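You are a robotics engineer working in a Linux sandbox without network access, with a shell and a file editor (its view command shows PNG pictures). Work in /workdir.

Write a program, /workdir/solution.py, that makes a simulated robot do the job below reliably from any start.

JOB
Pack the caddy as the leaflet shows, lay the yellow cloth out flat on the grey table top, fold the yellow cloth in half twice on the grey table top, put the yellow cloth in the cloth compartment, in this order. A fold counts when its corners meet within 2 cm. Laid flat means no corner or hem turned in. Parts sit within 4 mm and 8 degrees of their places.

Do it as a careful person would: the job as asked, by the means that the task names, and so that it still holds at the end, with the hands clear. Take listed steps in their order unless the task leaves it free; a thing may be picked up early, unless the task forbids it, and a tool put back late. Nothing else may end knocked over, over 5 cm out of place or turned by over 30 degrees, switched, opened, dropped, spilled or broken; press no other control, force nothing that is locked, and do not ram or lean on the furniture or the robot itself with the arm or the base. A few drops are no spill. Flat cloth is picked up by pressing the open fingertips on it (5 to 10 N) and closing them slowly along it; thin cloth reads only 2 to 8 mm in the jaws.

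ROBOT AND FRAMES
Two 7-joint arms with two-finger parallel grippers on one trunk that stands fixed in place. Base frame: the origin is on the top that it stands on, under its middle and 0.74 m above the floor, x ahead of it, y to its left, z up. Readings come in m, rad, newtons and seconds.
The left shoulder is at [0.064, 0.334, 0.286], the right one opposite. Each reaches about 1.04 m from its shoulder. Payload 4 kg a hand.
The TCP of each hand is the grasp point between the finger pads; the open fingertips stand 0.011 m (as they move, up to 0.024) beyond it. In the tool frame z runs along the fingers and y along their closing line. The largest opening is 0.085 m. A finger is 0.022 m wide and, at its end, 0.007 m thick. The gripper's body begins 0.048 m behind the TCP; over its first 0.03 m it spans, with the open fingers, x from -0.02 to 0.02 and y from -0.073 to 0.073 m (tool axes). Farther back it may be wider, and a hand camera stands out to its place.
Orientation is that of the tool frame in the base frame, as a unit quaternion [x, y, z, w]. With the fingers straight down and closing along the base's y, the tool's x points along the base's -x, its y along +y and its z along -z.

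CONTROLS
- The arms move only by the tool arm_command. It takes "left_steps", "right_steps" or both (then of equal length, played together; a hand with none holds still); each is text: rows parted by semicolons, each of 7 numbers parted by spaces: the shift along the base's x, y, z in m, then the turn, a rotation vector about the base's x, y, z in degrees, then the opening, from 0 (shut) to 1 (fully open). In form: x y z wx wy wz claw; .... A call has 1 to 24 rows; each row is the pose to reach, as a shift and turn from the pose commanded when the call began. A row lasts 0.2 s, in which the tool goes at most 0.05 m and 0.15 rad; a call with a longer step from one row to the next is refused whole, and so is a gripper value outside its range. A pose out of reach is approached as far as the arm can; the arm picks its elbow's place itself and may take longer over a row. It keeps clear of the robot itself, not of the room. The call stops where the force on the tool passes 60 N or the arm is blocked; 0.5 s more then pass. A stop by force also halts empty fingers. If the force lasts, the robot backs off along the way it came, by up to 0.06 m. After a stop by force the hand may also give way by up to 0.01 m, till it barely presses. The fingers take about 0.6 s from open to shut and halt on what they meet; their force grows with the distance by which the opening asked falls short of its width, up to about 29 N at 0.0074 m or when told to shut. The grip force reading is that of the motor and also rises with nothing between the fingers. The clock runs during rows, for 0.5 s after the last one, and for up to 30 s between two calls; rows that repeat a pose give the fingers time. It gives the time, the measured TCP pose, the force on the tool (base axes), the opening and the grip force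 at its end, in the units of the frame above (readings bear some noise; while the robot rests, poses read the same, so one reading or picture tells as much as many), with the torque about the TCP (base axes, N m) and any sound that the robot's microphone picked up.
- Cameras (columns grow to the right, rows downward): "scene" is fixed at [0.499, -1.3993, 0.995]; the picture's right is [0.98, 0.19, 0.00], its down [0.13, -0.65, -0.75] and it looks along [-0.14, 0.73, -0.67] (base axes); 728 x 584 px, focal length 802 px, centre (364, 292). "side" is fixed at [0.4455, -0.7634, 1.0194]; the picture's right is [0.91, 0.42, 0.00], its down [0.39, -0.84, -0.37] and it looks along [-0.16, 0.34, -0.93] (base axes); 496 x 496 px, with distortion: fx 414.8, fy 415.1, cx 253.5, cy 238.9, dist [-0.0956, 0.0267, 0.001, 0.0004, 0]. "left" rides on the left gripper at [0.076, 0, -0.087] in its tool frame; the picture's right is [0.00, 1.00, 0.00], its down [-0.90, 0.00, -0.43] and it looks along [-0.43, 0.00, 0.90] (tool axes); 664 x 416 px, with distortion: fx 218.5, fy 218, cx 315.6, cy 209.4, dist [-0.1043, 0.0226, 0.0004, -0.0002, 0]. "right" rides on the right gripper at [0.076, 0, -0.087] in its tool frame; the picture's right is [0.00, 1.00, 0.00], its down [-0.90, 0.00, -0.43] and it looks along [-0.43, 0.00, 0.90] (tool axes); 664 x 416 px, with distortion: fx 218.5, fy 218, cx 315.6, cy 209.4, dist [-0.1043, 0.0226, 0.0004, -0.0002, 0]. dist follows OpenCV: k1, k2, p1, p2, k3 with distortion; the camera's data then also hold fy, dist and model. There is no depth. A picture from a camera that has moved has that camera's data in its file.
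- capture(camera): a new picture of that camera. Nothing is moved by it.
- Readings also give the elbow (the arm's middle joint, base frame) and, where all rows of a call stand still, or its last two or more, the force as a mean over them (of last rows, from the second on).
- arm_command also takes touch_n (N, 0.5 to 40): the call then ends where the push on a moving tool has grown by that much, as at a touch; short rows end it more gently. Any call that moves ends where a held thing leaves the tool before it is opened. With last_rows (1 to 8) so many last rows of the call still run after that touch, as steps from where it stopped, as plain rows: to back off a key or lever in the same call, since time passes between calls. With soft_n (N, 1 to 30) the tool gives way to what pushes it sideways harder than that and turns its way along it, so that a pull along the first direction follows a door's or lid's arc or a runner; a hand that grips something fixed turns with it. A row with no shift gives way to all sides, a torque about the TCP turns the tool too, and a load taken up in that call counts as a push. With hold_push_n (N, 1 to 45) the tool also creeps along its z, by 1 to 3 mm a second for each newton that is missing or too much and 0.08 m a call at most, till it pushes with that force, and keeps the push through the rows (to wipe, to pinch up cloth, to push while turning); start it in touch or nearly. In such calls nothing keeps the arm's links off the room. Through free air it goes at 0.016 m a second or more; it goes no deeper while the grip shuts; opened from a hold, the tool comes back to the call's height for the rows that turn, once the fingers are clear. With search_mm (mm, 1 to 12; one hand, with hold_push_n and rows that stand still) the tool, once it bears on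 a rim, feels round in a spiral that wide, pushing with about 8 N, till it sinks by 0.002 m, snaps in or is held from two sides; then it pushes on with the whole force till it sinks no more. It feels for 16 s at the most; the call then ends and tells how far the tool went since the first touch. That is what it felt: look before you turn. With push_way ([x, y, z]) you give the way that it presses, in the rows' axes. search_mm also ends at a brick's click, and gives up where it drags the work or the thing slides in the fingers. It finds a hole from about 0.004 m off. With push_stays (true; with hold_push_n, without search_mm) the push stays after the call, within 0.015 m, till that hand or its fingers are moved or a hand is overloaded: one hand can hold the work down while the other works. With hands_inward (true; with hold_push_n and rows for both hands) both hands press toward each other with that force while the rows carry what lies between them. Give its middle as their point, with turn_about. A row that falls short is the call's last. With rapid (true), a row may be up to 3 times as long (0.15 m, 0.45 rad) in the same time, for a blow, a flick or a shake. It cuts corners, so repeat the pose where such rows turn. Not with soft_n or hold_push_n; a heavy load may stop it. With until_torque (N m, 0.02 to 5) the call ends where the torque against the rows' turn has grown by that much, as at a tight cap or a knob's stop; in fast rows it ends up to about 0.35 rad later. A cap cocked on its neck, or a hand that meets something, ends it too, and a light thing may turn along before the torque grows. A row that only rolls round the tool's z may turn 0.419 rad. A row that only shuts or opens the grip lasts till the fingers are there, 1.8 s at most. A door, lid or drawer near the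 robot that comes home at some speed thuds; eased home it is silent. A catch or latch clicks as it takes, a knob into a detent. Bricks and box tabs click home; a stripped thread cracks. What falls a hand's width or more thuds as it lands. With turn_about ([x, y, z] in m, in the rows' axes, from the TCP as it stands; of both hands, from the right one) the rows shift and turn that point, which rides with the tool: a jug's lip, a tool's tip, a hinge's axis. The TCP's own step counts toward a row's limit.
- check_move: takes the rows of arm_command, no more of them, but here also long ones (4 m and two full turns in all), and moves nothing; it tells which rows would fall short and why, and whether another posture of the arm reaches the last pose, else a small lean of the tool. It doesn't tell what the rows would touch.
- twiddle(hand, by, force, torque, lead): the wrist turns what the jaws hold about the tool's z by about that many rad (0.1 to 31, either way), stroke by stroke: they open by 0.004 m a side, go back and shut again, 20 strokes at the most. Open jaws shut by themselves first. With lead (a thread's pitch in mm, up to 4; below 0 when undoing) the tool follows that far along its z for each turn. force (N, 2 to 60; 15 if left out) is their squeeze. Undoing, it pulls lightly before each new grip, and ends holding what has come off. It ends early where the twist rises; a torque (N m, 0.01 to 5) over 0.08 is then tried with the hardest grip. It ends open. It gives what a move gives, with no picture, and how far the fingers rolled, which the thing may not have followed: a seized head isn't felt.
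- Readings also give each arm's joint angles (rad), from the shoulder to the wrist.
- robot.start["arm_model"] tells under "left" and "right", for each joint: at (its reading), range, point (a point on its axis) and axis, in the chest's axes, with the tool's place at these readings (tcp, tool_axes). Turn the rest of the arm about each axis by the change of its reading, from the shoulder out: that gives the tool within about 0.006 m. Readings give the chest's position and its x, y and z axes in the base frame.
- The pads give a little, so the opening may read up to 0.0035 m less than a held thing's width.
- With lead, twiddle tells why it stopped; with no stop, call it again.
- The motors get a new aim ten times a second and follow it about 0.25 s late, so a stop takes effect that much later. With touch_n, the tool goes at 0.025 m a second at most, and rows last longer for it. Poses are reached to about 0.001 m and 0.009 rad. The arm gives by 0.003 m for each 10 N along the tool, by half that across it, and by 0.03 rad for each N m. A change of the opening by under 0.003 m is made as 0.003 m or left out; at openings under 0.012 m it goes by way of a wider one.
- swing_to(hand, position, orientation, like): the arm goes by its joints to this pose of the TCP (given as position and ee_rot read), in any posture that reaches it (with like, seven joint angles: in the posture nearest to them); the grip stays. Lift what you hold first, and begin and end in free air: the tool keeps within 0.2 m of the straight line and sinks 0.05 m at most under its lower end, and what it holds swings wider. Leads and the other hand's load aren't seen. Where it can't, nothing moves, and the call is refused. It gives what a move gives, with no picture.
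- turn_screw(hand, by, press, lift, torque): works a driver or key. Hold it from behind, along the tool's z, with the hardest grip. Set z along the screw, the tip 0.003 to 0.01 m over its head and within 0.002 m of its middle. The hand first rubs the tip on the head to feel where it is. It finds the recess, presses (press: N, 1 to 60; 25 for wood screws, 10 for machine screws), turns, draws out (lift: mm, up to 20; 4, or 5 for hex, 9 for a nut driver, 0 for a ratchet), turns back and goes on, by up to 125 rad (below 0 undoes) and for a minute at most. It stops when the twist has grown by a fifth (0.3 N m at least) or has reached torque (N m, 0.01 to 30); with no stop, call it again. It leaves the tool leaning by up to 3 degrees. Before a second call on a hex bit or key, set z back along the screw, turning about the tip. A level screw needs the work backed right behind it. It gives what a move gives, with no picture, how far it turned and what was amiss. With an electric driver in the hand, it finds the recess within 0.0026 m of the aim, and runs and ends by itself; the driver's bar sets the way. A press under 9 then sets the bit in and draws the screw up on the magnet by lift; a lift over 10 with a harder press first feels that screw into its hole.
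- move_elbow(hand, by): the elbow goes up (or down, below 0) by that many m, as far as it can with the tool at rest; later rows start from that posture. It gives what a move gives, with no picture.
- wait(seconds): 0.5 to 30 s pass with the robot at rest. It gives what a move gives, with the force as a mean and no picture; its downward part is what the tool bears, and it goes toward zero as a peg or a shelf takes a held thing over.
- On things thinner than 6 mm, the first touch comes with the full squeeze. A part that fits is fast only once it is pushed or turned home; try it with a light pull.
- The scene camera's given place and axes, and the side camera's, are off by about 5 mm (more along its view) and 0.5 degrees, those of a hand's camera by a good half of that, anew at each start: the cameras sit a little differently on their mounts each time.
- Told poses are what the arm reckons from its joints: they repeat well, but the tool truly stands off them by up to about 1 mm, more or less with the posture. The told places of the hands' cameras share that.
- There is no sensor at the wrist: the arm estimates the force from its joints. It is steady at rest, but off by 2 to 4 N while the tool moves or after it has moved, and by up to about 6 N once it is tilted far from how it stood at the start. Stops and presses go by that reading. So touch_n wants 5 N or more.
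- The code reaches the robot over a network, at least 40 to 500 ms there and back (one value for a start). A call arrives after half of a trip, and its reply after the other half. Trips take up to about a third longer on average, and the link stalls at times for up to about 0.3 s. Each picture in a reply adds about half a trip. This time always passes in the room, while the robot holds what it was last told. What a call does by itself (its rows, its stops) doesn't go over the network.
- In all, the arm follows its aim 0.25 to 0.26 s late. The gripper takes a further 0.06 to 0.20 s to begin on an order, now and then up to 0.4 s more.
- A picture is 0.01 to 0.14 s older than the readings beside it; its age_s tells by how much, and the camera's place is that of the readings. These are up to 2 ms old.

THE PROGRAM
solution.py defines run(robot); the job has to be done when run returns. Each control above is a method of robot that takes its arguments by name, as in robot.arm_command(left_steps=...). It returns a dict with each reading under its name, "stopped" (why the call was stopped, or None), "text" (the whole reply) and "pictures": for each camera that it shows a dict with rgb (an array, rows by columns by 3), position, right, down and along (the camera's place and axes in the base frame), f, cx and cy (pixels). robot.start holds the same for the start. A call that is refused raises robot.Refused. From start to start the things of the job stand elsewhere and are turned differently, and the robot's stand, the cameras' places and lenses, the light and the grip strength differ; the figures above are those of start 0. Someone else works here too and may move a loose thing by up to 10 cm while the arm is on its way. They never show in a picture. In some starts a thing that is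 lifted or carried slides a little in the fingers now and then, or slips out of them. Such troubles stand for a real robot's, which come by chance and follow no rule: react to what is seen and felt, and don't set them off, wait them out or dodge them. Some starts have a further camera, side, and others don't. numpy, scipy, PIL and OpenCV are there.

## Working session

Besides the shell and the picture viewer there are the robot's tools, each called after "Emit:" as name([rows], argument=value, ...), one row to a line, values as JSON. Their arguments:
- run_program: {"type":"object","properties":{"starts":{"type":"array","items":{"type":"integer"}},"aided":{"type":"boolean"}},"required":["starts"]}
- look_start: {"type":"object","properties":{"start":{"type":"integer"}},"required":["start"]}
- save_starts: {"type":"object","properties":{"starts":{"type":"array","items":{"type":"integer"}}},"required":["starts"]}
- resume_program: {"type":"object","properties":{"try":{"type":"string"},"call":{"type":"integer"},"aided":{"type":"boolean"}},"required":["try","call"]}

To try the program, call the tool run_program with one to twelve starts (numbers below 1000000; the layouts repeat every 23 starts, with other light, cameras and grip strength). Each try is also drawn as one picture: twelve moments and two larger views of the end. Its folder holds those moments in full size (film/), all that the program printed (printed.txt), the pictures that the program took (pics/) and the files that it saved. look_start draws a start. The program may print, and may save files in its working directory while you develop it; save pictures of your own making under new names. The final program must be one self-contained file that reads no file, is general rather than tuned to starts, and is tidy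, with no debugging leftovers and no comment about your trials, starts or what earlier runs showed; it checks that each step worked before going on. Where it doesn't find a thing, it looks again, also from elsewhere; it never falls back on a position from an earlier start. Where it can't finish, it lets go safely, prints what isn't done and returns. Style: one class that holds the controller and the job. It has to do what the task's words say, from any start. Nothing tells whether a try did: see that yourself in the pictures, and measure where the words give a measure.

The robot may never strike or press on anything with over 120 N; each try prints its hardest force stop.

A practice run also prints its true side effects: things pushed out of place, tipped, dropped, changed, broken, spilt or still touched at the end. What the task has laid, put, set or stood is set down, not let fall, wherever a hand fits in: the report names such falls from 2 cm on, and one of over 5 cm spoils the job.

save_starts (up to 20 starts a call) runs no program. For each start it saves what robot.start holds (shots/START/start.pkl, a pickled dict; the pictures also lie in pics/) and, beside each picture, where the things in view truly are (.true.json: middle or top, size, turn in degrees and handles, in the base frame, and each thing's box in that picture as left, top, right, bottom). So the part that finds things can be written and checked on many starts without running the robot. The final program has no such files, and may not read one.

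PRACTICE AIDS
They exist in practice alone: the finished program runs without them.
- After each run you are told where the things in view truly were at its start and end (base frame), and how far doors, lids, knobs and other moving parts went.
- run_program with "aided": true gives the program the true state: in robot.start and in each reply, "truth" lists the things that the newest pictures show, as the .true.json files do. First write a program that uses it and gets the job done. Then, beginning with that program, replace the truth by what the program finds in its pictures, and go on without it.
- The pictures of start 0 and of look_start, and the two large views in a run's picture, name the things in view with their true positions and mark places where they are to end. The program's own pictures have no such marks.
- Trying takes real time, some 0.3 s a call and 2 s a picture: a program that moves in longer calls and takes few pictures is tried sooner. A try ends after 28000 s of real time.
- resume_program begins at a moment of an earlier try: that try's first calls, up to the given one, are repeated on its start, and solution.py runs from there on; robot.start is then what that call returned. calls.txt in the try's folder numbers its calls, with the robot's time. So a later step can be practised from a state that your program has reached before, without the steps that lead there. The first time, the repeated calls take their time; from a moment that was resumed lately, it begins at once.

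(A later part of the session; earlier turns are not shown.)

```bash
cd /workdir && cat src/c_control.py src/g_cloth.py
```

```text
class Unfinished(Exception):
    """A step of the job could not be done."""


class Job:
    """The robot's controller, its sight, and the steps of the job."""

    def __init__(self, robot):
        self.robot = robot
        self.state = robot.start
        chest = np.array(robot.start["chest position"])
        self.shoulder = {}
        for hand in HANDS:
            points = robot.start["arm_model"][hand]["point"]
            self.shoulder[hand] = chest + [points[0][0], points[0][1], points[1][2]]
        self.opening = {hand: min(robot.start[hand + "_width"], OPEN) for hand in HANDS}
        self.mount = {hand: np.zeros(6) for hand in HANDS}
        self.leaflet = None
        self.caddy = None
        self.parts = {}
        self.packed = []
        self.fallen = {}
        self.held = None
        self.cloth = None
        self.released = np.zeros((0, 2))
        self.loose = []     # for each fold, the direction of the side where its hems lie
        self.one_layer = 0.002      # what the jaws read on a pleat of one layer
        self.dice = np.random.default_rng(0)
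        self.grey = {}

    # ---- Poses and clearance ----

    def bearing(self, hand, poses):
        """The direction from the shoulder to the wrist."""
        poses = np.asarray(poses)
        wrist = poses[..., :2] + HAND_LENGTH * poses[..., 4:6] - self.shoulder[hand][:2]
        return np.arctan2(wrist[..., 1], wrist[..., 0])

    def unwound(self, hand, poses):
        """The same poses with whole turns added, so that the first lies in the wrist's range."""
        poses = np.array(poses, float)
        first = poses.reshape(-1, 7)[0]
        poses[..., 3] -= 2 * np.pi * np.floor((first[3] - self.bearing(hand, first)) / (2 * np.pi))
        return poses

    def pose(self, hand):
        turn = Rotation.from_quat(self.state[hand + "_ee_rot"])
        back = -turn.apply([0, 0, 1])
        lean = unit(back[:2]) * np.arctan2(np.hypot(back[0], back[1]), back[2])
        ahead = (Rotation.from_rotvec([lean[1], -lean[0], 0]) * turn).apply([-1, 0, 0])
        return self.unwound(
            hand, [*self.state[hand + "_position"], angle_of(ahead), *lean, self.opening[hand]])

    def elbows(self, hand, wrists):
        """Where the elbow is at its highest for each place of the wrist."""
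        shoulder = self.shoulder[hand]
        span = np.linalg.norm(wrists - shoulder, axis=-1, keepdims=True)
        along = (wrists - shoulder) / span
        outward = UP - along * along[..., 2:]
        outward /= np.linalg.norm(outward, axis=-1, keepdims=True)
        foot = np.minimum((span ** 2 + UPPER_ARM ** 2 - FOREARM ** 2) / (2 * span), UPPER_ARM)
        return shoulder + along * foot + outward * np.sqrt(UPPER_ARM ** 2 - foot ** 2)

    def links(self, hand, angles):
        """Points on the joints' axes and the TCP, and the axes, at joint angles."""
        model = self.robot.start["arm_model"][hand]
        points, axes = np.array([*model["point"], model["tcp"]]), np.array(model["axis"])
        for joint, angle in enumerate(angles - model["at"]):
            turn = Rotation.from_rotvec(axes[joint] * angle).as_matrix().T
            points[joint:] = points[joint] + (points[joint:] - points[joint]) @ turn
            axes[joint:] = axes[joint:] @ turn
        return points, axes

    def elbow_track(self, hand, poses):
        """Where the elbow will be along poses, as the arm follows them with the least motion of its joints."""
        angles, poses = np.array(self.state[hand + "_joint angles"]), np.r_[[self.pose(hand)], poses]
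        turns = attitude(poses[1:]) * attitude(poses[:-1]).inv()
        track = []
        for step in np.c_[np.diff(poses[:, :3], axis=0), turns.as_rotvec()].tolist() + [np.zeros(6)]:
            points, axes = self.links(hand, angles)
            track.append(points[3])
            angles += np.linalg.pinv(np.c_[np.cross(axes, points[7] - points[:7]), axes].T, 0.01) @ step
        return self.state[hand + "_elbow"] + np.array(track[1:]) - track[0]

    def body(self, hand, poses):
        """Balls that cover the hand and the arm, elbow up: centres for each pose, radii, and the arm's span."""
        local = np.repeat(HAND_BALLS[None, :, :3], len(poses), 0)
        local[..., 1] += poses[:, 6:7] * HAND_BALLS[:, 4]
        centres = poses[:, None, :3] + local @ attitude(poses).as_matrix().transpose(0, 2, 1)
        wrist = wrist_of(poses)
        elbow = self.elbows(hand, wrist)
        forearm = [wrist + (elbow - wrist) * share for share in (0.25, 0.5, 0.75, 1)]
        return (np.concatenate([centres, np.stack(forearm, 1)], 1), np.r_[HAND_BALLS[:, 3], 0.05, 0.05, 0.06, 0.08],
                np.linalg.norm(wrist - self.shoulder[hand], axis=1))

    def distance(self, points, skip=()):
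        """How far points are from the robot's columns and from what stands on the table."""
        flat, height = points[..., :2], points[..., 2]

        def upright(gap, top):
            return np.where((gap > 0) & (height > top), np.hypot(gap, height - top),
                            np.maximum(gap, height - top))

        columns = [((0, 0), 0.052, 0.11), ((-0.03, 0), 0.04, 0.6)]
        columns += [(shoulder[:2], 0.05, 0.34) for shoulder in self.shoulder.values()]
        for name, foot, axis in self.parts_over_caddy((name, *stance) for name, stance in self.parts.items()):
            if name not in skip:
                part = PARTS[name]
                ends = foot + np.outer((0, 0.5, 1), axis) * part.height
                top = ends[:, 2].max() + part.radius * np.hypot(*axis[:2])
                columns += [(end[:2], part.radius, top) for end in ends[:1 if abs(axis[2]) > 0.99 else 3]]
        gaps = [upright(np.linalg.norm(flat - middle, axis=-1) - radius, top)
                for middle, radius, top in columns]
        if self.caddy is not None and "caddy" not in skip:
            local = self.in_caddy(flat)
            gap = np.maximum(from_box(np.abs(local) - CADDY_SIZE[:2] / 2),
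                             -from_box(np.abs(local - BAY_MIDDLE) - BAY_SIZE / 2))
            gaps.append(upright(gap, CADDY_SIZE[2]))
        if self.leaflet is not None:
            gaps.append(self.room_distance(points))
        return np.min(gaps, 0)

    def slack(self, hand, poses, skip=()):
        """For each pose the least margin, in m, to obstacles, to the reach and to the wrist's stop."""
        poses = np.atleast_2d(poses)
        centres, radii, span = self.body(hand, poses)
        clear = (self.distance(centres, skip) - radii).min(1)
        floor = (centres[:, 8:, 2] - radii[8:]).min(1)
        twist = np.pi - np.abs(poses[:, 3] - self.bearing(hand, poses) - np.pi)
        return np.min([clear, floor, span - 0.25, 0.73 - span, (twist - 0.3) * 0.15], 0)

    def apart(self, left, right):
        """The gap between the two arms, pose by pose."""
        a, a_radii, _ = self.body("left", np.atleast_2d(left))
        b, b_radii, _ = self.body("right", np.atleast_2d(right))
        gaps = np.linalg.norm(a[:, :, None] - b[:, None], axis=-1) - a_radii[:, None] - b_radii
        return gaps.min((1, 2))

    def margin(self, paths, skip=(), standing=None):
        """The least margin along the paths of one hand or both; a hand with none stands still."""
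        both = {**(standing or {hand: self.pose(hand) for hand in HANDS}), **paths}
        return min(self.apart(both["left"], both["right"]).min(),
                   *(self.slack(hand, path, skip).min() for hand, path in paths.items()))

    # ---- Motion ----

    def between(self, hand, start, goal, shares, swing):
        """Poses on the way to a goal: straight, or swinging round the shoulder."""
        poses = start + np.outer(shares, goal - start)
        if swing:
            a, b = start[:2] - self.shoulder[hand][:2], goal[:2] - self.shoulder[hand][:2]
            radius = np.interp(shares, (0, 1), (np.linalg.norm(a), np.linalg.norm(b)))
            angle = np.interp(shares, (0, 1), (angle_of(a), angle_of(b)))
            poses[:, :2] = self.shoulder[hand][:2] + (radius * heading(angle)).T
        return poses

    def rows(self, waypoints, step=ROW_SHIFT, swing=False, starts=None):
        """Cut the waypoints of one hand or both into rows that begin at the starts, or at the present poses."""
        at = starts or {hand: self.pose(hand) for hand in waypoints}
        paths = {hand: [] for hand in waypoints}
        for goals in zip(*(np.atleast_2d(points) for points in waypoints.values())):
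            goals = dict(zip(waypoints, goals))
            count = 1
            for hand, goal in goals.items():
                poses = self.between(hand, at[hand], goal, np.linspace(0, 1, 9), swing)
                turns = attitude(poses[1:]) * attitude(poses[:-1]).inv()
                count = max(count, 8 * np.linalg.norm(np.diff(poses[:, :3], axis=0), axis=1).max() / step,
                            8 * turns.magnitude().max() / ROW_TURN)
            shares = np.linspace(0, 1, int(np.ceil(count)) + 1)[1:]
            for hand, goal in goals.items():
                paths[hand].append(self.between(hand, at[hand], goal, shares, swing))
            at = goals
        return {hand: np.concatenate(legs) for hand, legs in paths.items()}

    def play(self, paths, **options):
        """Send rows to the arms. Tells whether they ran to their end."""
        done, count = 0, max(len(path) for path in paths.values())
        while done < count:
            chunk = np.array_split(np.arange(done, count), -((done - count) // ROWS_A_CALL))[0]
            if "left" in paths and "hold_push_n" not in options:
                chunk = chunk[:self.keep_elbow_off_wall(np.asarray(paths["left"])[chunk])]
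                if not len(chunk):
                    return False
            done += len(chunk)
            steps = {}
            for hand, path in paths.items():
                poses = np.asarray(path)[chunk]
                turns = attitude(poses) * Rotation.from_quat(self.state[hand + "_ee_rot"]).inv()
                table = np.c_[poses[:, :3] - self.state[hand + "_position"],
                              turns.as_rotvec(degrees=True), np.clip(poses[:, 6] / OPEN, 0, 1)]
                steps[hand + "_steps"] = "; ".join(
                    " ".join(f"{value:.5f}" for value in row) for row in table)
            try:
                self.state = self.robot.arm_command(**steps, **options)
            except self.robot.Refused:
                return False
            self.opening.update({hand: path[chunk[-1]][6] for hand, path in paths.items()})
            if self.state["stopped"]:
                return False
        return True

    def obstructed(self):
        return any(word in str(self.state.get("stopped")) for word in ("limit", "blocked"))

    def keep_elbow_off_wall(self, poses):
        """Raise the left elbow if it is about to swing near the wall. Tells how many poses it may follow."""
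        def clear(gap):
            nearness = np.r_[[self.state["left_elbow"]], self.elbow_track("left", poses)][:, :2] @ heading(WALL[0])
            return np.r_[nearness[1:] < max(WALL[1] - gap, nearness[0] + 0.002), False].argmin()

        if clear(0.09) < min(len(poses), 4):
            self.raise_elbow("left")
        return max(clear(0.09), min(clear(0.062), 2))

    def raise_elbow(self, hand):
        try:
            self.state = self.robot.move_elbow(hand=hand, by=0.2)
        except self.robot.Refused:
            pass

    def untwist(self, hand):
        """Bring an arm that has wound itself up back to its plain posture. The hand must be high and empty."""
        angles, pose = self.state[hand + "_joint angles"], self.pose(hand)
        if abs(angles[2]) < 0.5 or pose[2] < 0.33:
            return
        sense, bearing = (-1 if hand == "left" else 1), self.bearing(hand, pose)
        like = [sense * bearing, 0.1, 0, angles[3], 0, np.pi - 0.1 - angles[3], sense * (pose[3] - bearing - np.pi)]
        try:
            self.state = self.robot.swing_to(hand=hand, position=list(self.state[hand + "_position"]),
                                             orientation=list(self.state[hand + "_ee_rot"]),
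                                             like=[float(angle) for angle in like])
        except self.robot.Refused:
            self.raise_elbow(hand)

    def move(self, waypoints, step=ROW_SHIFT, **options):
        return self.play(self.rows(waypoints, step), **options)

    def rise(self, hands, height):
        """Go straight up till the TCP is at least this high."""
        poses = {hand: self.pose(hand) for hand in hands}
        low = {hand: raised(pose, height - pose[2]) for hand, pose in poses.items()
               if pose[2] < height - 0.003}
        return not low or self.move(low)

    def home(self, hand):
        """A pose beside the robot that leaves the cloth and the other arm free."""
        away = -0.6 if hand == "left" else -0.15
        place = self.shoulder[hand][:2] + 0.29 * heading(away)
        return self.unwound(hand, [*place, 0.36, away + 2.3, 0, 0, self.opening[hand]])

    def ways(self, starts, goals):
        """Waypoints that may take hands from their starts to their goals: plain ones, then ones drawn by lot."""
        def over(height, middle):
            ends = {hand: [raised(pose, max(height - pose[2], 0)) for pose in (starts[hand], goal)]
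                    for hand, goal in goals.items()}
            return {hand: [start, *middle(hand, start, end), end, goals[hand]] for hand, (start, end) in ends.items()}

        def by_lot(hand, start, end):
            shares = np.sort(np.clip(self.dice.uniform(-0.5, 1.5, 2), 0, 1))
            spread = self.dice.random() * np.array([0.15, 0.15, 0, 0, 0.15, 0.15, 0])
            return start + np.outer(shares, end - start) + self.dice.normal(0, spread, (2, 7))

        for height, first in itertools.product((0, 0.2, 0.28, 0.36), (None, *goals) if len(goals) == 2 else [None]):
            yield over(height, lambda hand, start, end: [end if hand == first else start] if first else []), True
        for count in range(300):
            yield over(self.dice.uniform(0.1, 0.4), by_lot), count % 3 == 0

    def route(self, starts, goals):
        """Rows through free air that take hands from their starts to their goals; None if no way is clear."""
        def margin(poses):
            return self.margin({hand: poses[hand] for hand in goals}, standing=starts)

        if margin(goals) < -0.003:
            return None
        needed = min(0.02, margin(starts), margin(goals)) - 0.003
        best = -np.inf, None
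        for count, (waypoints, swing) in enumerate(self.ways(starts, goals)):
            paths = self.rows(waypoints, swing=swing, starts=starts)
            best = max(best, (margin(paths), paths), key=lambda way: way[0])
            if best[0] >= (needed if count < 60 else min(needed, 0.003)):
                break
        return best[1] if best[0] >= min(needed, 0) - 0.003 else None

    def travel(self, goals, detour=True):
< truncated lines 287-327 >
...ntour = max(cv2.findContours(mask, cv2.RETR_EXTERNAL, cv2.CHAIN_APPROX_NONE)[0],
                              key=len, default=np.zeros((1, 1, 2), int))[:, 0]
                if len(contour) < 250:
                    break
                outline = grid[contour[:, 1], contour[:, 0], :2]
                if ndimage.minimum_filter(seen, 13)[contour[:, 1], contour[:, 0]].min() > 0.9:
                    self.cloth = evenly(ndimage.gaussian_filter1d(outline, 1.5, axis=0, mode="wrap"), 0.002)
                    return self.cloth, view
                if np.linalg.norm(outline.mean(0) - [spot, *aims], axis=1).min() > 0.1:
                    aims.append(outline.mean(0))
                    spots[:0] = aims[-1], (aims[-1] + spot) / 2, spot
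                    break
        raise Unfinished("the cloth was not found")

    # ---- Handling cloth ----

    def come_down(self, poses, force, staying=()):
        """Take hands to poses on the cloth and press the fingertips on it. An idle hand goes home unless it is to stay."""
        free = [hand for hand in HANDS if hand in poses or hand not in staying]
        self.rise(free, HOVER)
        idle = {hand: self.home(hand) for hand in free if hand not in poses}
        if not ((not idle or self.travel(idle))
                and self.travel({hand: raised(pose, HOVER - pose[2]) for hand, pose in poses.items()})):
            return False
        self.move({hand: [raised(pose, 0.015), raised(pose, 0.004)] for hand, pose in poses.items()}, 0.03)
        return self.play({hand: [self.pose(hand)] * 2 for hand in poses}, hold_push_n=force)

    def pinch(self, poses, slides, staying=()):
        """Press open fingertips on the cloth and shut them slowly while the hands slide as given."""
        if not self.come_down(poses, PINCH_PUSH, staying):
            return False
        count = int((min(pose[6] for pose in poses.values()) - 0.008) / 0.0036)
        paths = {}
        for hand, pose in poses.items():
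            openings = np.r_[np.linspace(pose[6], 0.008, count + 1)[1:], 0, 0]
            paths[hand] = np.tile(self.pose(hand), (len(openings), 1))
            paths[hand][:, :2] += np.outer(1 - openings / pose[6], slides[hand])
            paths[hand][:, 2] += tip_reach(openings) - tip_reach(pose[6])
            paths[hand][:, 6] = openings
        self.play(paths, hold_push_n=PINCH_PUSH)
        self.play({hand: [raised(self.pose(hand), 0.004)] * 2 for hand in poses})
        return self.grips_hold(poses)

    def let_go(self, hands, opening=0.03, slides=None):
        """Open and rise. With slides the fingertips press as they open, which smooths the pleats out."""
        shares = np.r_[0, np.linspace(0, 1, 1 + int(opening / 0.0065))] if slides else np.array([0.5, 1, 1])
        paths = {}
        for hand in hands:
            paths[hand] = np.tile(self.pose(hand), (len(shares), 1))
            paths[hand][:, 6] = shares * opening
            if slides:
                paths[hand][:, :2] += np.outer(shares, slides[hand])
                paths[hand][:, 2] += tip_reach(shares * opening) - tip_reach(0)
        self.play(paths, **({"hold_push_n": 5} if slides else {}))
        self.rise(hands, HOVER)

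    def tracks(self, hand, tips, yaws, opening, steady=False, upright=0, leans=(0, 0)):
        """Ways to take the fingertips along a line, pitched about the closing axis: poses, margin and cost.

        A steady hand keeps one pitch all the way. Any other changes it as little as it can, and begins
        the more upright the higher that weight is.
        """
        pitches = np.linspace(-0.6, 0.6, 13 if steady else 9)
        poses = np.zeros((len(tips), len(pitches), 7))
        poses[..., 3] = yaws[:, None]
        poses[..., 4:6] = heading(yaws).T[:, None] * pitches[:, None]
        poses[..., 4:6] += np.reshape(leans, (-1, 1, 2))
        poses[:np.size(opening), :, 6] = np.reshape(opening, (-1, 1))
        turn = attitude(poses.reshape(-1, 7)).as_matrix().reshape(*poses.shape[:2], 3, 3)
        poses[..., :3] = tips[:, None] - turn[..., 2] * tip_reach(poses[..., 6:])
        poses[..., 2] += np.abs(np.sin(pitches)) * FINGER_WIDTH / 2
        if steady:      # it is the fingertips' lowest corner that is to follow the line
            poses[..., :2] -= heading(yaws).T[:, None] * np.clip(0.04 * pitches, -0.008, 0.008)[:, None]
        poses = self.unwound(hand, poses)
        slack = self.slack(hand, from_above(poses).reshape(-1, 7)).reshape(-1, len(pitches))
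        slack[[1, -2]] = np.minimum(slack[[1, -2]], slack[[0, -1]] + 0.002)
        slack = slack[1:-1]
        if steady:
            return list(zip(poses.transpose(1, 0, 2), slack.min(0), 0.02 * np.abs(pitches) + 0.08 * pitches ** 2))
        cost = 20 * np.maximum(0.02 - slack, 0) + 0.05 * np.abs(pitches)
        change = 0.15 * np.abs(pitches[:, None] - pitches) + np.maximum(
            np.abs(pitches[:, None] - pitches) - 0.2, 0)
        total, came_from = cost[0] + upright * np.abs(pitches), []
        for row in cost[1:]:
            came_from.append((total + change).argmin(1))
            total = (total + change).min(1) + row
        chosen = [total.argmin()]
        for links in came_from[::-1]:
            chosen.insert(0, links[chosen[0]])
        picked = np.arange(len(tips)), chosen
        return [(poses[picked], slack[picked].min(),
                 0.02 * total.min() / len(tips) + 0.025 * upright * abs(pitches[chosen[0]]))]

    def plan_hands(self, tips, yaws, openings, flips=(0, np.pi), **manner):
        """The best poses for hands whose fingertips are to follow lines, with their worth and their margin.

        Each hand may be turned by one of the flips; a hand without a line waits at its home.
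        """
        def worth(choice, margin):
            room = min(margin, 0.02, 0.004 + margin / 3 if manner.get("steady") else 1)
            return room + 2 * min(margin, 0) - sum(option[2] for option in choice)

        options = [[option for flip in flips
                    for option in self.tracks(hand, tips[hand], yaws[hand] + flip, openings[hand], **manner)]
                   for hand in tips]
        choices = [(choice, min(option[1] for option in choice)) for choice in itertools.product(*options)]
        best = -np.inf, -np.inf, None
        for choice, margin in sorted(choices, key=lambda item: -worth(*item)):
            if worth(choice, margin) <= best[0] or best[2] and margin < -0.003:
                break
            paths = {hand: option[0] for hand, option in zip(tips, choice)}
            margin = min(margin, self.apart(*(from_above(paths[hand]) if hand in paths else self.home(hand)
                                              for hand in HANDS)).min())
            best = max(best, (worth(choice, margin), margin, paths), key=lambda plan: plan[0])
        return best

    def lay_lines(self, grips, centre, hang, place, turned, forward, drag, lifted, ending):
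        """Fingertip lines and yaws that lift cloth by grips and draw it down on the table.

        The grips' middle ends at the place, moving in the direction forward, after they have been
        turned about it. The cloth hangs that far below them, and its hem is swept along the table by the drag.
        """
        held = {hand: grip.point + grip.slide for hand, grip in grips.items()}
        middle = np.mean(list(held.values()), 0)
        top, run_up = max(hang + 0.09, lifted), hang + 0.035 + drag
        halfway = place - forward * run_up / 2
        keys = [] if lifted else [(middle, 0, 0.05), ((middle + centre) / 2, 0, top * 0.55), (centre, 0, top)]
        keys += [(centre + (halfway - centre) * share, turned * share, top)
                 for share in np.linspace(0, 1, 2 + int(abs(turned) / 0.2))[1:]]
        keys += [(place - forward * back, turned, height) for back, height in (
            (run_up, top), (run_up, hang + 0.03), (hang + 0.015, hang - 0.035), *ending)]
        tips, yaws = {}, {}
        for hand, point in held.items():
            tips[hand] = np.array([[*grips[hand].point, lifted]] + [
                [*placed(np.r_[spot, turn], 0.99 * (point - middle)), height] for spot, turn, height in keys])
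            yaws[hand] = angle_of(across(grips[hand].closing)) + np.array([0] + [key[1] for key in keys])
        return tips, yaws

    def plan_lay(self, grips, centre, forward, shape, hang, drags, lifted=0.0, ending=LAID_OUT):
        """Choose hands and a free place on the table for lifting the cloth by grips and laying it down.

        The cloth is lifted over its centre and comes to lie behind the grips; forward is their way
        before they are turned. The shape lists points of the laid cloth, sideways and back from the grips,
        with the room each needs. If the cloth is lifted already, the grips are the left and the right hand's.
        """
        depth = shape[:, 1].max()
        shifts = np.array(list(itertools.product(np.arange(-0.06, 0.08, 0.01), np.arange(-0.1, 0.09, 0.02))))
        candidates = []
        for angle, drag in itertools.product(np.radians(np.arange(0, 360, 15)), drags):
            ahead = heading(angle)
            turned = (angle - angle_of(forward) + np.pi) % (2 * np.pi) - np.pi
            if lifted and abs(turned) > 0.8:
                continue
            places = BENCH + shifts + ahead * depth / 2
            swept = np.r_[shape, shape[shape[:, 1] == depth] * (1, 1, 0) + (0, drag, 0)]
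            outline = places[:, None] + swept[:, :1] * across(ahead) - swept[:, 1:2] * ahead
            room = np.min([self.distance(level(outline, height)) - need
                           for height, need in ((0.0, 0.005), (0.09, swept[:, 2]))], (0, 2))
            to_leaflet = (self.leaflet[:2] - places) @ np.c_[across(ahead), ahead] + (0, (depth + drag) / 2)
            snag = from_box(np.abs(to_leaflet) - (shape[:, 0].max(), (depth + drag) / 2))
            worth = (np.minimum(room, 0) + 0.3 * np.clip(room, 0, 0.02) + 1.5 * np.minimum(snag - 0.02, 0)
                     - 0.06 * np.linalg.norm(shifts, axis=1)
                     - 0.002 * abs(turned) - 0.015 * ahead[len(grips) - 1] ** 2 + 0.25 * drag)
            candidates += [(worth[k], places[k], ahead, turned, drag) for k in np.argsort(-worth)[:9:4]]
        best = {"worth": -np.inf, "margin": -np.inf}
        for worth, place, ahead, turned, drag in sorted(candidates, key=lambda item: -item[0])[:60]:
            if worth + 0.017 < best["worth"]:
                break
            for hands in [HANDS] if lifted else itertools.permutations(HANDS, len(grips)):
                shared = dict(zip(hands, grips))
                tips, yaws = self.lay_lines(shared, centre, hang, place, turned, ahead, drag, lifted, ending)
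                if len(hands) == 2 and min(tips["left"][:, 1] - tips["right"][:, 1]) < -0.06:
                    continue
                score, margin, paths = self.plan_hands(
                    tips, yaws, {hand: grip.opening for hand, grip in shared.items()},
                    (0,) if lifted else (0, np.pi))
                if worth + score > best["worth"]:
                    best = {"worth": worth + score, "paths": paths, "grips": shared, "margin": margin,
                            "place": place, "forward": ahead, "turned": turned, "ending": ending}
        if best["margin"] < -0.003:
            return None
        hovering = {hand: raised(path[0], HOVER - path[0][2]) for hand, path in best["paths"].items()}
        return best if lifted or self.route({hand: self.home(hand) for hand in HANDS}, hovering) else None

    def follow(self, plan, part, step):
        """Follow some of a plan's poses, also past where the cloth leaves a hand. Tells whether the way was free."""
        paths = {hand: path[part] for hand, path in plan["paths"].items()}
        if not self.move(paths, step) and not self.obstructed():
            self.move({hand: path[-1] for hand, path in paths.items()}, step)
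        return not self.obstructed()

    def grips_hold(self, hands):
        return all(self.width(hand) > 0.0006 for hand in hands)

    def lift(self, plan):
        """Pinch the cloth as a plan has it and raise it. Lets go and tells so if that fails."""
        if (self.pinch({hand: path[0] for hand, path in plan["paths"].items()},
                       {hand: grip.slide for hand, grip in plan["grips"].items()})
                and self.follow(plan, slice(1, -6), 0.03)):
            return True
        self.let_go(list(plan["paths"]), 0.04)
        return False

    def lay(self, plan):
        """Draw lifted cloth down on a plan's place and let go. Tells whether the grips held."""
        held = (self.follow(plan, slice(-6, -5), 0.03) and self.follow(plan, slice(-5, None), 0.022)
                and self.grips_hold(plan["paths"]))
        self.cloth = (plan["place"] - plan["forward"] * 0.14)[None]
        slides = {hand: -placed(np.r_[0, 0, plan["turned"]], grip.slide) for hand, grip in plan["grips"].items()}
        self.let_go(list(plan["paths"]), 0.04, slides if held else None)
        return held

    def plan_spread(self, point, way, openings=(0.08, 0.06), height=0):
        """A hand's pose, a way and a final opening for smoothing the cloth from a point in about a direction; or None."""
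        for opening, turn in itertools.product(openings, (0, 0.35, -0.35, 0.7, -0.7)):
            ahead, stages = heading(angle_of(way) + turn), np.linspace(0, opening, 7)
            tips = level(point + 0.04 * (way - ahead) + np.outer(stages / 2, ahead), height)
            _, margin, paths = max((self.plan_hands(
                {hand: tips}, {hand: np.full(7, angle_of(across(ahead)))}, {hand: stages}, steady=True)
                for hand in HANDS), key=lambda plan: plan[0])
            if margin > 0.003:
                return {hand: path[0] for hand, path in paths.items()}, ahead, opening
        return None

    def spread(self, poses, way, opening):
        """Hold the cloth down with one fingertip of a hand while the other opens along it and smooths it."""
        lean = 0.02
        poses = {hand: leaned(pose, -lean * way) for hand, pose in poses.items()}
        if not self.come_down(poses, 6):
            return
        openings = np.linspace(0, opening, 2 + int(opening / 0.008))
        paths = {}
        for hand, pose in poses.items():
            paths[hand] = np.tile(self.pose(hand), (len(openings), 1))
            paths[hand][:, :3] += np.outer(openings / 2, [*way, lean])
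            paths[hand][:, :3] -= np.outer(tip_reach(openings) - tip_reach(0), attitude(pose).apply(UP))
            paths[hand][:, 6] = openings
        self.play(paths, hold_push_n=6)
        # Cloth may have caught behind a wide open finger; it comes free as the finger moves in.
        loose = {hand: raised(np.r_[self.pose(hand)[:6], opening - 0.015], 0.016) for hand in poses}
        self.move({hand: [np.r_[pose[:6], opening], pose, pose, raised(pose, HOVER - pose[2])] for hand, pose in loose.items()})
```

```bash
cd /workdir && cat src/h_flat.py; cat t40.py t39.py t30.py
```

```text
    # ---- Laying the cloth flat ----

    def tip_grip(self, corner, opening=0.04):
        """A grip across a corner of any shape. The smaller the opening, the fewer layers it takes."""
        inward = heading(angle_of(corner.edges[0]) + corner.angle / 2)
        return Grip(corner.point + 0.022 * inward, across(inward), opening, np.zeros(2))

    def corner_grip(self, corner, other):
        """A grip on a corner that, where it can, pleats the edge toward another corner and turns nothing in."""
        which = np.argmax(corner.edges @ (other.point - corner.point))
        edge = corner.edges[which]
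        if abs(corner.angle - np.pi / 2) > 0.4 or edge @ unit(other.point - corner.point) < 0.9:
            return self.tip_grip(corner)
        inward = across(edge) * (1 - 2 * which)
        return Grip(corner.point + 0.025 * edge + 0.012 * inward, edge, 0.036, 0.018 * edge)

    def hanging_shape(self, span):
        """The outline that the cloth is laid down in from grips so far apart, with the room each point needs."""
        if span == 0:
            return np.array([(0, 0, 0.06), (0.07, 0.2, 0.01), (-0.07, 0.2, 0.01), (0.07, 0.3, 0.01),
                             (-0.07, 0.3, 0.01), (0, 0.39, 0.06)])
        if span > 0.31:
            return np.array([(0.2, 0, 0.05), (-0.2, 0, 0.05), (0, 0, 0.01), (0.1, 0.1, 0.01),
                             (-0.1, 0.1, 0.01), (0, 0.2, 0.06)])
        return np.array([(side * CLOTH_SIDE / 4, back * (CLOTH_SIDE - 0.01) / 4, 0.05 if abs(side) == 2 and back % 4 == 0 else 0.01)
                         for side in range(-2, 3) for back in range(5)])

    def plan_airing(self, corners, centre, thin, turn_over=False):
        """A plan to lift the cloth by one corner or two and to lay it down again, or None."""
        if len(corners) == 1:
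            grip = self.tip_grip(corners[0], 0.029 if thin else 0.04)
            outward = across(grip.closing)
            return self.plan_lay([grip], grip.point - 0.1 * outward, outward, self.hanging_shape(0), 0.34, [0])
        grips = [self.corner_grip(*pair) for pair in (corners, corners[::-1])]
        line = grips[1].point - grips[0].point
        side = across(unit(line))
        aside = (centre - grips[0].point) @ side
        shape = self.hanging_shape(np.linalg.norm(line))
        ways = [(centre, np.sign(aside) * (side if turn_over else -side))]
        if abs(aside) < 0.04:
            ways = [(centre - aside * side, way) for way in (side, -side)]
        plans = [self.plan_lay(grips, *way, shape, shape[:, 1].max() - 0.05, DRAGS,
                               ending=DOUBLED_BACK if turn_over else LAID_OUT) for way in ways]
        return max(filter(None, plans), key=lambda plan: plan["worth"], default=None)

    def stretch(self, plan):
        """Draw the hands apart till the cloth between them is taut, and plan anew how to lay it down."""
        poses = {hand: self.pose(hand) for hand in HANDS}
        line = (tip_of(poses["left"]) - tip_of(poses["right"]))[:2]
        ways = {hand: np.r_[sign * unit(line), np.zeros(5)] for hand, sign in zip(HANDS, (1, -1))}
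        steps = np.arange(0.002, max(0.38 - np.linalg.norm(line), 0.006) / 2, 0.002)
        paths = {hand: poses[hand] + np.outer(steps, ways[hand]) for hand in HANDS}
        count = max(np.r_[np.minimum(*(self.slack(hand, paths[hand]) for hand in HANDS)) > 0, False].argmin(), 1)
        self.play({hand: path[:count] for hand, path in paths.items()}, touch_n=6)
        self.move({hand: self.pose(hand) - 0.004 * ways[hand] for hand in HANDS})
        tips = np.array([tip_of(self.pose(hand)) for hand in HANDS])
        slides = [placed(np.r_[0, 0, plan["turned"]], plan["grips"][hand].slide) for hand in HANDS]
        grips = [Grip(tip[:2] - slide, -across(heading(self.pose(hand)[3])), 0.0, slide)
                 for hand, tip, slide in zip(HANDS, tips, slides)]
        forward = across(unit(line)) * np.sign(across(line) @ plan["forward"])
        shape = self.hanging_shape(np.linalg.norm(tips[0] - tips[1]))
        return self.plan_lay(grips, tips[:, :2].mean(0), forward, shape, shape[:, 1].max() - 0.05, DRAGS,
                             tips[:, 2].mean(), plan["ending"]) or plan

    def air(self, plan):
        """Lift the cloth, stretch it if both hands hold it, and lay it down. Gives the direction in which it was drawn."""
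        if not self.lift(plan):
            return plan["forward"]
        if len(plan["paths"]) == 2 and self.grips_hold(HANDS):
            taut = self.stretch(plan)
            if taut is not plan and not self.follow(taut, slice(1, -6), 0.03):
                self.let_go(HANDS, 0.04)
                return plan["forward"]
            plan = taut
        self.released = np.array([tip_of(path[-1])[:2] for path in plan["paths"].values()])
        self.lay(plan)
        return plan["forward"]

    def rate_corner(self, view, outline, corner):
        """The log of the chance that a corner of the outline is one of the cloth's own, lying alone.

        Such a corner is smooth, stands out from the heap and casts no shadow on the table.
        """
        span = np.arange(-0.06, 0.0601, 0.001)
        offsets = np.dstack(np.meshgrid(span, span))
        reach = np.linalg.norm(offsets, axis=2)
        light = np.log(self.sample(view, view["rgb"][..., :2].sum(2, np.float32), level(corner.point + offsets, 0.002)) + 5)
        cloth = cv2.fillPoly(np.zeros(reach.shape, np.uint8), [np.int32(1000 * (outline - corner.point) + 60.5)], 1)
        inside, outside = ndimage.distance_transform_edt(cloth) > 3.5, ndimage.distance_transform_edt(1 - cloth)
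        rim, table = (outside > 3) & (outside < 7) & (reach < 0.03), (outside > 18) & (outside < 28) & (reach < 0.05)
        shadow = np.median(light[table]) - np.median(light[rim])
        smooth = ndimage.gaussian_filter(light * inside, 2) / (ndimage.gaussian_filter(inside * 1.0, 2) + 1e-6)
        rough = np.log(np.hypot(*np.gradient(smooth))[inside & (reach < 0.05)].mean() + 0.001) + 4.4
        odds = (0.6 - 13 * np.clip(shadow, 0, 0.3) - 1.6 * rough + 3 * np.clip(np.pi / 2 - corner.angle, -0.3, 0.3)
                + 12 * (min(np.linalg.norm(corner.point - middle_of(outline)), 0.18) - 0.13) + 10 * (min(*corner.lengths, 0.1) - 0.03))
        return -np.logaddexp(0, -np.nan_to_num(odds, nan=-3)) - 0.1 * rough

    def beside(self, outline, corner, way):
        """A spot on the outline a little way from a corner, as a corner to grip."""
        index = np.linalg.norm(outline - corner.point, axis=1).argmin() + 30 * way
        behind, point, ahead = outline[(index + np.array([-10, 0, 10])) % len(outline)]
        edges = np.array([unit(ahead - point), unit(behind - point)])
        return Corner(point, edges, np.zeros(2), (angle_of(edges[1]) - angle_of(edges[0])) % (2 * np.pi))

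    def choices(self, view, outline, stalls):
        """The corners to lift the cloth by, one or two at a time, with the most promising first.

        The more airings in a row have brought no gain, the more other corners than the last are preferred.
        """
        share = area_of(outline) / CLOTH_SIDE ** 2
        stuck = share < 0.86 and stalls % (3 if share < 0.6 else 6) == (2 if share < 0.6 else 5)
        rated = [(self.rate_corner(view, outline, corner), corner) for corner in corners_of(outline)]
        options = [(rate + (4 if stuck else -1 - (len(self.released) == 1) - 20 * max(share - 0.45, 0)), [corner])
                   for rate, corner in rated]
        for (rate, corner), (other_rate, other) in itertools.combinations(sorted(rated, key=lambda item: -item[0]), 2):
            line = other.point - corner.point
            length = np.linalg.norm(line)
            worth = rate + other_rate
            again = [np.linalg.norm(self.released - end.point, axis=1).min(initial=1) < 0.06 for end in (corner, other)]
            worth -= (0.15 + 0.6 * min(stalls, 2)) * sum(again)
            worth -= (1.5 if share < 0.6 else 0.6) * (all(again) and len(self.released) == 2)
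            if length > 0.32:
                options += [(worth - 0.7 - 20 * max(share - 0.5, 0), [corner, self.beside(outline, other, way)]) for way in (1, -1)]
            elif length > 0.12:
                sides = (outline - corner.point) @ across(unit(line))
                bulge = min(sides.max(), -sides.min())
                options.append((worth + 1.5 * np.exp(-((length - CLOTH_SIDE) / 0.035) ** 2 - (bulge / 0.03) ** 2), [corner, other]))
        options.sort(key=lambda option: self.dice.normal(0, 0.1 + 0.1 * min(stalls, 4)) - option[0])
        return [option[1] for option in options]

    def flaws(self, outline):
        """Where an outline falls short of the flat cloth's, worst first; None if it is far from square."""
        if area_of(outline) < 0.86 * CLOTH_SIDE ** 2 or sides_of(frame_of(outline)).min() < 0.245:
            return None
        square, loop = square_near(frame_of(outline)), outline.astype(np.float32)
        flaws = []
        for corner, after in zip(square, np.roll(square, -1, 0)):
            for spots, way in (([corner], unit(corner - square.mean(0))),
                               (corner + np.outer(np.linspace(0.25, 0.75, 9), after - corner), unit(across(corner - after)))):
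                depths = [-cv2.pointPolygonTest(loop, tuple(spot), True) for spot in spots]
                flaws.append(Flaw(max(depths), spots[np.argmax(depths)], way))
        return sorted(flaws, key=lambda flaw: -flaw.depth)

    def smooth_out(self, flaws, tried):
        """Spread the cloth toward the worst flaw that is still worth a try. Tells whether there was one."""
        for flaw in flaws:
            before = [earlier.depth for earlier in tried if earlier.way @ flaw.way > 0.9]
            spent = before and (len(before) > 2 or flaw.depth < FLAT_WITHIN or flaw.depth > before[-1] - 0.002)
            if flaw.depth < 0.007 or len(tried) > 6 or spent and flaw.depth > 0.013:
                break
            plan = not spent and self.plan_spread(flaw.spot - flaw.way * min(2 * flaw.depth + 0.022, 0.075), flaw.way)
            if plan:
                tried.append(flaw)
                self.spread(*plan)
                return True
        return False

    def pull_taut(self, outline, pulled):
        """Press on the two corners that lie too near each other and draw them apart. Tells whether there were any."""
        frame = frame_of(outline)
        spots = np.array([nearest(outline, corner) + 0.026 * unit(frame.mean(0) - corner) for corner in frame])
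        lines = [Flaw(SEEN_SIDE * (np.sqrt(2) if b - a == 2 else 1) - np.linalg.norm(frame[b] - frame[a]),
                      spots[[a, b]], unit(frame[b] - frame[a])) for a, b in itertools.combinations(range(4), 2)]
        for line in sorted(lines, key=lambda line: -line.depth):
            before = [earlier.depth for earlier in pulled if abs(earlier.way @ line.way) > 0.9
                      and np.linalg.norm((earlier.spot - line.spot).mean(0)) < 0.06]
            if line.depth < 0.007 or len(pulled) > 4 or before and line.depth > before[-1] - 0.004:
                continue
            pull = min(line.depth, 0.07) / 2 + (0.001 if np.linalg.norm(line.spot[1] - line.spot[0]) > CLOTH_SIDE else 0.004)
            tips = [level(spot + np.outer(np.linspace(0, sign * pull, 5), line.way), 0) for spot, sign in zip(line.spot, (-1, 1))]
            _, margin, paths = max((self.plan_hands(
                dict(zip(hands, tips)), dict.fromkeys(HANDS, np.full(5, angle_of(line.way) + turn)), dict.fromkeys(HANDS, 0),
                steady=True) for hands in (HANDS, HANDS[::-1]) for turn in (0, np.pi / 2)), key=lambda plan: plan[0])
            if margin > 0 and self.come_down({hand: path[0] for hand, path in paths.items()}, 5):
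                self.play({hand: path - path[0] + self.pose(hand) for hand, path in paths.items()}, hold_push_n=5)
                pulled.append(line)
                return True
        return False

    def may_be_pleated(self, outline, before):
        """Whether an outline has four sides, lacks little more than a pleat takes, and has grown from the area before."""
        area = area_of(outline)
        return area > max(0.66 * CLOTH_SIDE ** 2, 1.025 * before, 0.92 * area_of(frame_of(outline)))

    def corner_flaws(self, outline):
        """The corners of an outline's frame, each with how far the outline falls short of it."""
        frame = frame_of(outline)
        return [Flaw(np.linalg.norm(nearest(outline, corner) - corner), corner,
                     unit(unit(corner - frame[index - 1]) + unit(corner - frame[index - 3])))
                for index, corner in enumerate(frame)]

    def plan_airing_by(self, outline, ends, turn_over=False):
        """A plan to air the cloth by two corners of its frame, or None."""
        corners = [Corner(end.spot - end.way * min(end.depth, 0.01), heading(angle_of(-end.way) + np.pi / 4 * np.array([-1, 1])).T,
                          np.zeros(2), np.pi / 2) for end in ends]
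        return self.plan_airing(corners, middle_of(outline), True, turn_over)

    def free_corner(self, outline):
        """If a corner is tucked under, turn its side of the cloth over, wipe the flap open and air the cloth by that side.

        Tells whether there was such a corner.
        """
        ends = self.corner_flaws(outline)
        worst = np.argmax([end.depth for end in ends])
        sides = [[ends[worst - 2], ends[(worst + step) % 4]] for step in (1, -1)]
        plans = (self.plan_airing_by(outline, side, True) for side in sorted(sides, key=lambda side: side[1].depth))
        plan = ends[worst].depth > 0.01 and next(filter(None, plans), None)
        if not plan:
            return False
        forward, tried = self.air(plan), []
        while True:
            outline, _ = self.see_cloth()
            if not 0.5 < area_of(outline) / CLOTH_SIDE ** 2 < 0.85:
                return True
            ends = sorted(self.corner_flaws(outline), key=lambda end: end.spot @ forward)[:2]
            ends.sort(key=lambda end: -end.depth)
            if not self.smooth_out(ends, tried):
                break
        plan = self.plan_airing_by(outline, ends)
        if plan:
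            self.air(plan)
        return True

    def flatten(self):
        """Air and smooth the cloth till it lies flat. Gives its outline."""
        tried, pulled, slid, before, area, stalls, idle = [], [], False, 0, 0, 0, 0
        for count in range(90):
            outline, view = self.see_cloth()
            flaws = self.flaws(outline)
            if flaws:
                frame = frame_of(outline)
                if flaws[0].depth > 0.007 and self.room_for(frame) < 0.03 and not slid:
                    slid = True
                    self.slide(frame, climb(lambda shift: min(self.room_for(moved(frame, shift)), 0.05) - 0.1 * np.linalg.norm(
                        shift * (1, 1, 0.15)), np.zeros(3), (0.02, 0.02, 0.1), 2)[0])
                    continue
                whole = max(end.depth for end in self.corner_flaws(outline)) < 0.014
                if whole and self.pull_taut(outline, pulled) or self.smooth_out(flaws, tried):
                    continue
                if flaws[0].depth < FLAT_WITHIN + 0.0002 * max(count - 30, 0):
                    return outline
                if tried and self.free_corner(outline):
                    tried, pulled, slid = [], [], False
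                    continue
            elif stalls and self.may_be_pleated(outline, before) and self.pull_taut(outline, pulled):
                before = area_of(outline)
                continue
            stalls = 0 if area_of(outline) > area + 0.04 * CLOTH_SIDE ** 2 else stalls + 1
            tried, pulled, slid, before, area = [], [], False, 0, area_of(outline)
            plans = (self.plan_airing(corners, middle_of(outline), stalls > 0) for corners in self.choices(view, outline, stalls))
            plan = next(filter(None, plans), None)
            idle = 0 if plan else idle + 1
            if idle == 3:
                break
            if plan:
                self.air(plan)
        raise Unfinished("the cloth could not be laid flat")
"""t40.py run size cols start:shot,shot ... : crop round the fingers"""
import sys,pickle,cv2,numpy as np
size,cols=int(sys.argv[2]),int(sys.argv[3]); T=[]
for a in sys.argv[4:]:
    st,ks=a.split(':'); S=pickle.load(open(f'runs/{sys.argv[1]}_start{st}/shots.pkl','rb'))
    for k in ks.split(','):
        s=S[int(k)]; im=np.ascontiguousarray(s['pic']['rgb']); im=cv2.resize(im[100:400,110:530],(size,size*300//420),interpolation=cv2.INTER_CUBIC)
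        cv2.putText(im,f"{st}/{k} {s['cam']} {s['tag']}",(3,12),0,.45,(255,0,0),1); T.append(im)
while len(T)%cols: T.append(T[0]*0)
cv2.imwrite('v/a.png',np.vstack([np.hstack(T[i:i+cols]) for i in range(0,len(T),cols)])[...,::-1])
import sys,pickle,re
from core import *
from scipy.spatial.transform import Rotation as R
def mm(x): return ','.join(str(int(round(v*1000))) for v in x)
def C(s):
    t={a['name']:a for a in s['truth'] or []}.get('yellow cloth'); return t and np.array(t['own_corners'])
def tip(s,h): return np.array(s['read'][h+'_position'])+R.from_quat(s['read'][h+'_ee_rot']).apply([0,0,.024])
for st in sys.argv[2:]:
    S=pickle.load(open(f'runs/{sys.argv[1]}_start{st}/shots.pkl','rb')); bottom=None; i=0
    while i<len(S):
        if S[i]['tag']!='low': i+=1; continue
        j=i
        while j<len(S) and S[j]['tag']=='low': j+=1
        if j+1>=len(S) or S[j]['tag']!='hang': i=j; continue
        a,b=tip(S[i],'left'),tip(S[i],'right'); f=across(unit((a-b)[:2])); mid=(a+b)[:2]/2
        e=(tip(S[j+1],'left')+tip(S[j+1],'right'))[:2]/2; f*=np.sign((e-mid)@f); C0=C(S[i-1]); d0=(C0[:,:2]-mid)@f
        if np.linalg.norm(a-b)>.2: bottom=d0>0
        else:
            o=np.lexsort((d0>0,~bottom)); h=min(HANDS,key=lambda h:np.linalg.norm(C0[:,:2].mean(0)-tip(S[i],h)[:2])); side=unit(tip(S[i],h)[:2]-mid); t=tip(S[i],h)[:2]
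            print(st,f'shot{i} inner(b,a) outer(b,a): start',mm(((C0[:,:2]-t)@f)[o]),'out',mm(((C0[:,:2]-t)@side)[o]))
            for k in range(i,j):
                if S[k]['cam']==h: t=tip(S[k],h)[:2]; print('    low',f"w{S[k]['read'][h+'_width']*1e4:.0f}",mm(((C(S[k])[:,:2]-t)@f)[o]),'out',mm(((C(S[k])[:,:2]-t)@side)[o]))
            t=tip(S[j],h); print('    hang',mm((t[2]-C(S[j])[:,2])[o]),'out',mm(((C(S[j])[:,:2]-t[:2])@side)[o]),'f',mm(((C(S[j])[:,:2]-t[:2])@f)[o]))
            E=C(S[j+1]); E[:,:2]-=E[:,:2].mean(0); print('    end back',mm((-E[:,:2]@f)[o]),'out',mm((E[:,:2]@side)[o]),'z',mm(E[o,2]))
        i=j
"""t30.py cols size run/start:tag,tag ... : rectified top views of the cloth"""
import sys,pickle,cv2,numpy as np
from core import *
cols,size=int(sys.argv[1]),int(sys.argv[2]); T=[]
def proj(p,P):
    P=P-p['position']; z=P@p['along']; x=(P@p['right'])/z; y=(P@p['down'])/z
    k1,k2,p1,p2,k3=p.get('dist',[0]*5); r=x*x+y*y; g=1+k1*r+k2*r*r
    return p['cx']+p['f']*x*g,p['cy']+p.get('fy',p['f'])*y*g
for a in sys.argv[3:]:
    r,tags=a.split(':'); S=pickle.load(open('runs/'+r.replace('/','_start')+'/shots.pkl','rb'))
    for t in tags.split(','):
        s=[s for s in S if s['tag']==t][-1]; c=[t for t in s['truth'] if t['name']=='yellow cloth'][0]; C=np.array(c['own_corners'])
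        m=np.array(c['centre'][:2]); e=C[1,:2]-C[0,:2]; e=unit(e); u=np.linspace(-.17,.17,size)
        G=m+u[None,:,None]*e-u[:,None,None]*across(e); U,V=proj(s['pic'],level(G,.002))
        im=cv2.remap(np.ascontiguousarray(s['pic']['rgb']),U.astype(np.float32),V.astype(np.float32),cv2.INTER_CUBIC)
        for k,q in enumerate(C):
            x=int(((q[:2]-m)@e+.17)/.34*size); y=int((.17-(q[:2]-m)@across(e))/.34*size); cv2.circle(im,(x,y),2,(255,0,0),-1); cv2.putText(im,f'{q[2]*1000:.0f}',(x+3,y+12 if y<size/2 else y-5),0,.4,(0,0,255),1)
        cv2.putText(im,r+' '+t,(3,12),0,.42,(255,0,0),1); T.append(im)
while len(T)%cols: T.append(T[0]*0)
cv2.imwrite('v/a.png',np.vstack([np.hstack(T[i:i+cols]) for i in range(0,len(T),cols)])[...,::-1])
```

```bash
cd /workdir && for k in 74 75 76 77 79 81; do echo "== $k"; cat runs/080_start$k/printed.txt | cut -c1-330; done
```

```text
== 74
; 22a 47A 42a 48A 65A 93g17P 96g7P 98g5
flat[127] S7 sides 274 280 277 280 z 1 16 1 6
f1[127]297s m8 L0.3 p 0.2 0.0 o39=20,20 l w20 h124,127 t-122,113 r w20 h125,119 t-121,119
  hang w20,20 z18,26,17,18 | 8,1,-8 0,0,-2  | S8 289,145,291,143 0.98 ok >-50
f2[165]372s m4 L0.3 p 0.1 0.1 o39=27,20 o39=27 l w27 h133,134 t r* w27 h120,119 t-119,-101,103,117
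  hang w27,27 z21,5,1,21 | 12,12,1 -8,-11,5 -11,-4,9 6,3,16 max 30  | S10 157,141,149,146 1.01 BAD
unfold 27a 43; 43A 77A 85A 97g20 HURRY
flat[279] S16 sides 275 279 260 258 z 1 1 1 1 >-30
f1[289]636s m10 L0.3 p 0.1 0.0 o39=20,20 l w20 h126,119 t-121,116 r w20 h124,119 t-120,101
  hang w20,20 z20,18,16,34 | 6,1,1 36,-20,4  | S18 113,205,122,266 1.03 BAD >-4 >3
f2[333]728s m10 L0.3 p 0.1 0.0 o39=8,27 l w8 h131,130 t-19,-6,137 r* w27 h98,0 t5,58 o39=32 r* w32 h97,14 t7,65 o45=32 r* w32 h94,15 t6,72 o33=0 o39=0 r* w0 h0,0 t24 o71=0 o39=0 r* w0 h0,0 t23 MISSNot done: lay out, fold and stow the cloth (time cap).
 end 868s
== 75
; 20a 33A 50A! 37A 67P 74X 86X 82A 86g22> 86A 91g16 HURRY
flat[169] S10 sides 277 226 270 267 z 8 1 1 1 >14
f1[178]438s m8 L0.3 p 0.0 0.0 o39=21,21 l w21 h117,113 t-79,106 r w21 h123,126 t-109,119
  hang w21,21 z20,31,3,28 | 6,6,0 34,4,0  | S12 285,158,285,144 1.00 BAD
unfold 53A 97g15; 97g15 HURRY
flat[228] S15 sides 280 282 267 263 z 2 1 3 1 >5
f1[238]550s m7 L0.3 p 0.0 0.0 o39=21,21 l w21 h126,126 t-122,121 r w21 h114,108 t-94,103
  hang w21,21 z32,15,16,42 | -7,19,3 6,-1,-2  | S17 74,235,129,232 0.68 BAD
unfold 48; 6 48a 28aNot done: lay out, fold and stow the cloth (time cap).
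 end 752s
== 76
; 22a 55A 67A 77A 88A 96g14P 98g11s 98g6
flat[129] S7 sides 271 275 285 276 z 1 14 2 3 >11
f1[138]314s m6 L0.3 p 0.0 0.0 o39=20,20 l w20 h116,120 t-115,119 r w20 h122,120 t-123,119
  hang w20,20 z18,23,14,18 | -3,9,-16 4,-7,-2  | S9 71,280,131,262 0.98 BAD
unfold 33; 33A 45A 93g11 HURRY
flat[209] S13 sides 271 265 264 279 z 2 10 19 1 >-1
f1[218]476s m13 L0.3 p 0.0 0.0 o39=20,20 l w20 h114,121 t-117,117 r w20 h124,116 t-122,114
  hang w20,20 z19,23,19,20 | 1,7,-13 4,-3,-6  | S15 285,142,287,145 1.00 ok
f2[247]515s m4 L0.3 p 0.1 0.1 o39=29,20 o39=29 l w29 h116,125 t r* w29 h109,114 t-104,-102,96,115
  hang w29,29 z4,23,25,8 | -8,-5,1 11,8,1 -9,-13,2 5,10,14 max 29  | S16 149,146,150,149 0.98 BAD
unfold 26a 31; 31a 37A 41ANot done: lay out, fold and stow the cloth (time cap).
 end 782s
== 77
; 19a 40A 46A 43A 91g18> 91g22X 97g9s 97g8s 97g5
flat[129] S8 sides 267 277 281 282 z 1 11 1 1 >-7
f1[138]328s m8 L0.3 p 0.0 0.0 o39=20,20 l w20 h112,119 t-117,119 r w20 h122,121 t-118,114
  hang w20,20 z18,24,20,20 | 6,-3,-2 4,2,0  | S10 131,152,156,115 1.03 BAD
unfold 23; 23a 35A 44A 70A 97g7 HURRY
flat[260] S16 sides 272 275 276 279 z 4 2 8 1 >-17
f1[269]592s m20 L0.3 p 0.0 0.1 o39=20,16 l w20 h103,134 t-108,129 r w16 h113,129 t-109,119 o39=24 l w20 h105,119 t-110,115
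  hang w20,16 z36,20,23,23 | -15,-9,5 5,10,-3  | S18 141,290,129,288 0.99 BAD
f2[302]648s m9 L0.3 p 0.3 0.0 o39=28,20 l* w28 h111,119 t-118,-106,116,124 r w20 h126,116 t122
  hang w28,20 z21,24,19,32 | 5,-24,1 -3,-5,1 -7,13,1 6,16,2 max 40  | S19 132,119,129,145 1.07 BAD
unfold 22a 23a!Not done: lay out, fold and stow the cloth (time cap).
 end 755s
== 79
; 21a 32A 48A 93g32> 93g24P 93g20s 93g16X 93g17X 92g19 HURRY
flat[129] S8 sides 281 227 273 280 z 5 1 1 9 >15 >4
f1[147]418s m6 L0.3 p 0.2 0.0 o39=20,20 l w20 h130,130 t-118,116 r w20 h122,108 t-120,101
  hang w20,20 z20,38,15,17 | 25,-26,-5 0,0,-9  | S11 153,257,145,235 0.79 BAD
unfold 35; 35a 45A 40A 86g35> 88g34s 93g16 HURRY
flat[256] S18 sides 267 275 255 260 z 5 1 1 13 >4
f1[267]730s m13 L0.3 p 0.2 0.0 o39=20,16 l w20 h128,127 t-115,101 r w16 h120,118 t-120,117
  hang w20,16 z23,20,22,23 | 8,7,0 12,-12,-19  | S20 198,273,183,260 0.80 BAD
unfoldNot done: lay out, fold and stow the cloth (time cap).
 end 815s
== 81
; 19A 26a 26a 33A 63A 93g29> 94g13s 94g12 HURRY
flat[208] S7 sides 272 251 276 277 z 9 1 1 1 >18
f1[217]385s m1 L0.3 p 0.0 0.0 o39=19,19 l w19 h119,128 t-119,122 r w19 h125,123 t-119,113
  hang w19,19 z19,20,16,18 | 10,-7,-9 6,10,6  | S9 85,262,117,259 0.89 BAD
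unfold 29; 29a 29a 29a 29a 44A 71A 72A 93g11 HURRY
flat[367] S18 sides 277 281 277 269 z 4 1 11 2 >18
f1[376]731s m5 L0.3 p 0.1 0.0 o39=19,19 l w19 h123,128 t-122,120 r w19 h123,123 t-119,121
  hang w19,19 z17,17,17,16 | 3,9,-3 1,-6,-7  | S20 167,283,140,299 0.86 BAD >7 >4 >-0
unfoldNot done: lay out, fold and stow the cloth (time cap).
 end 804s
```

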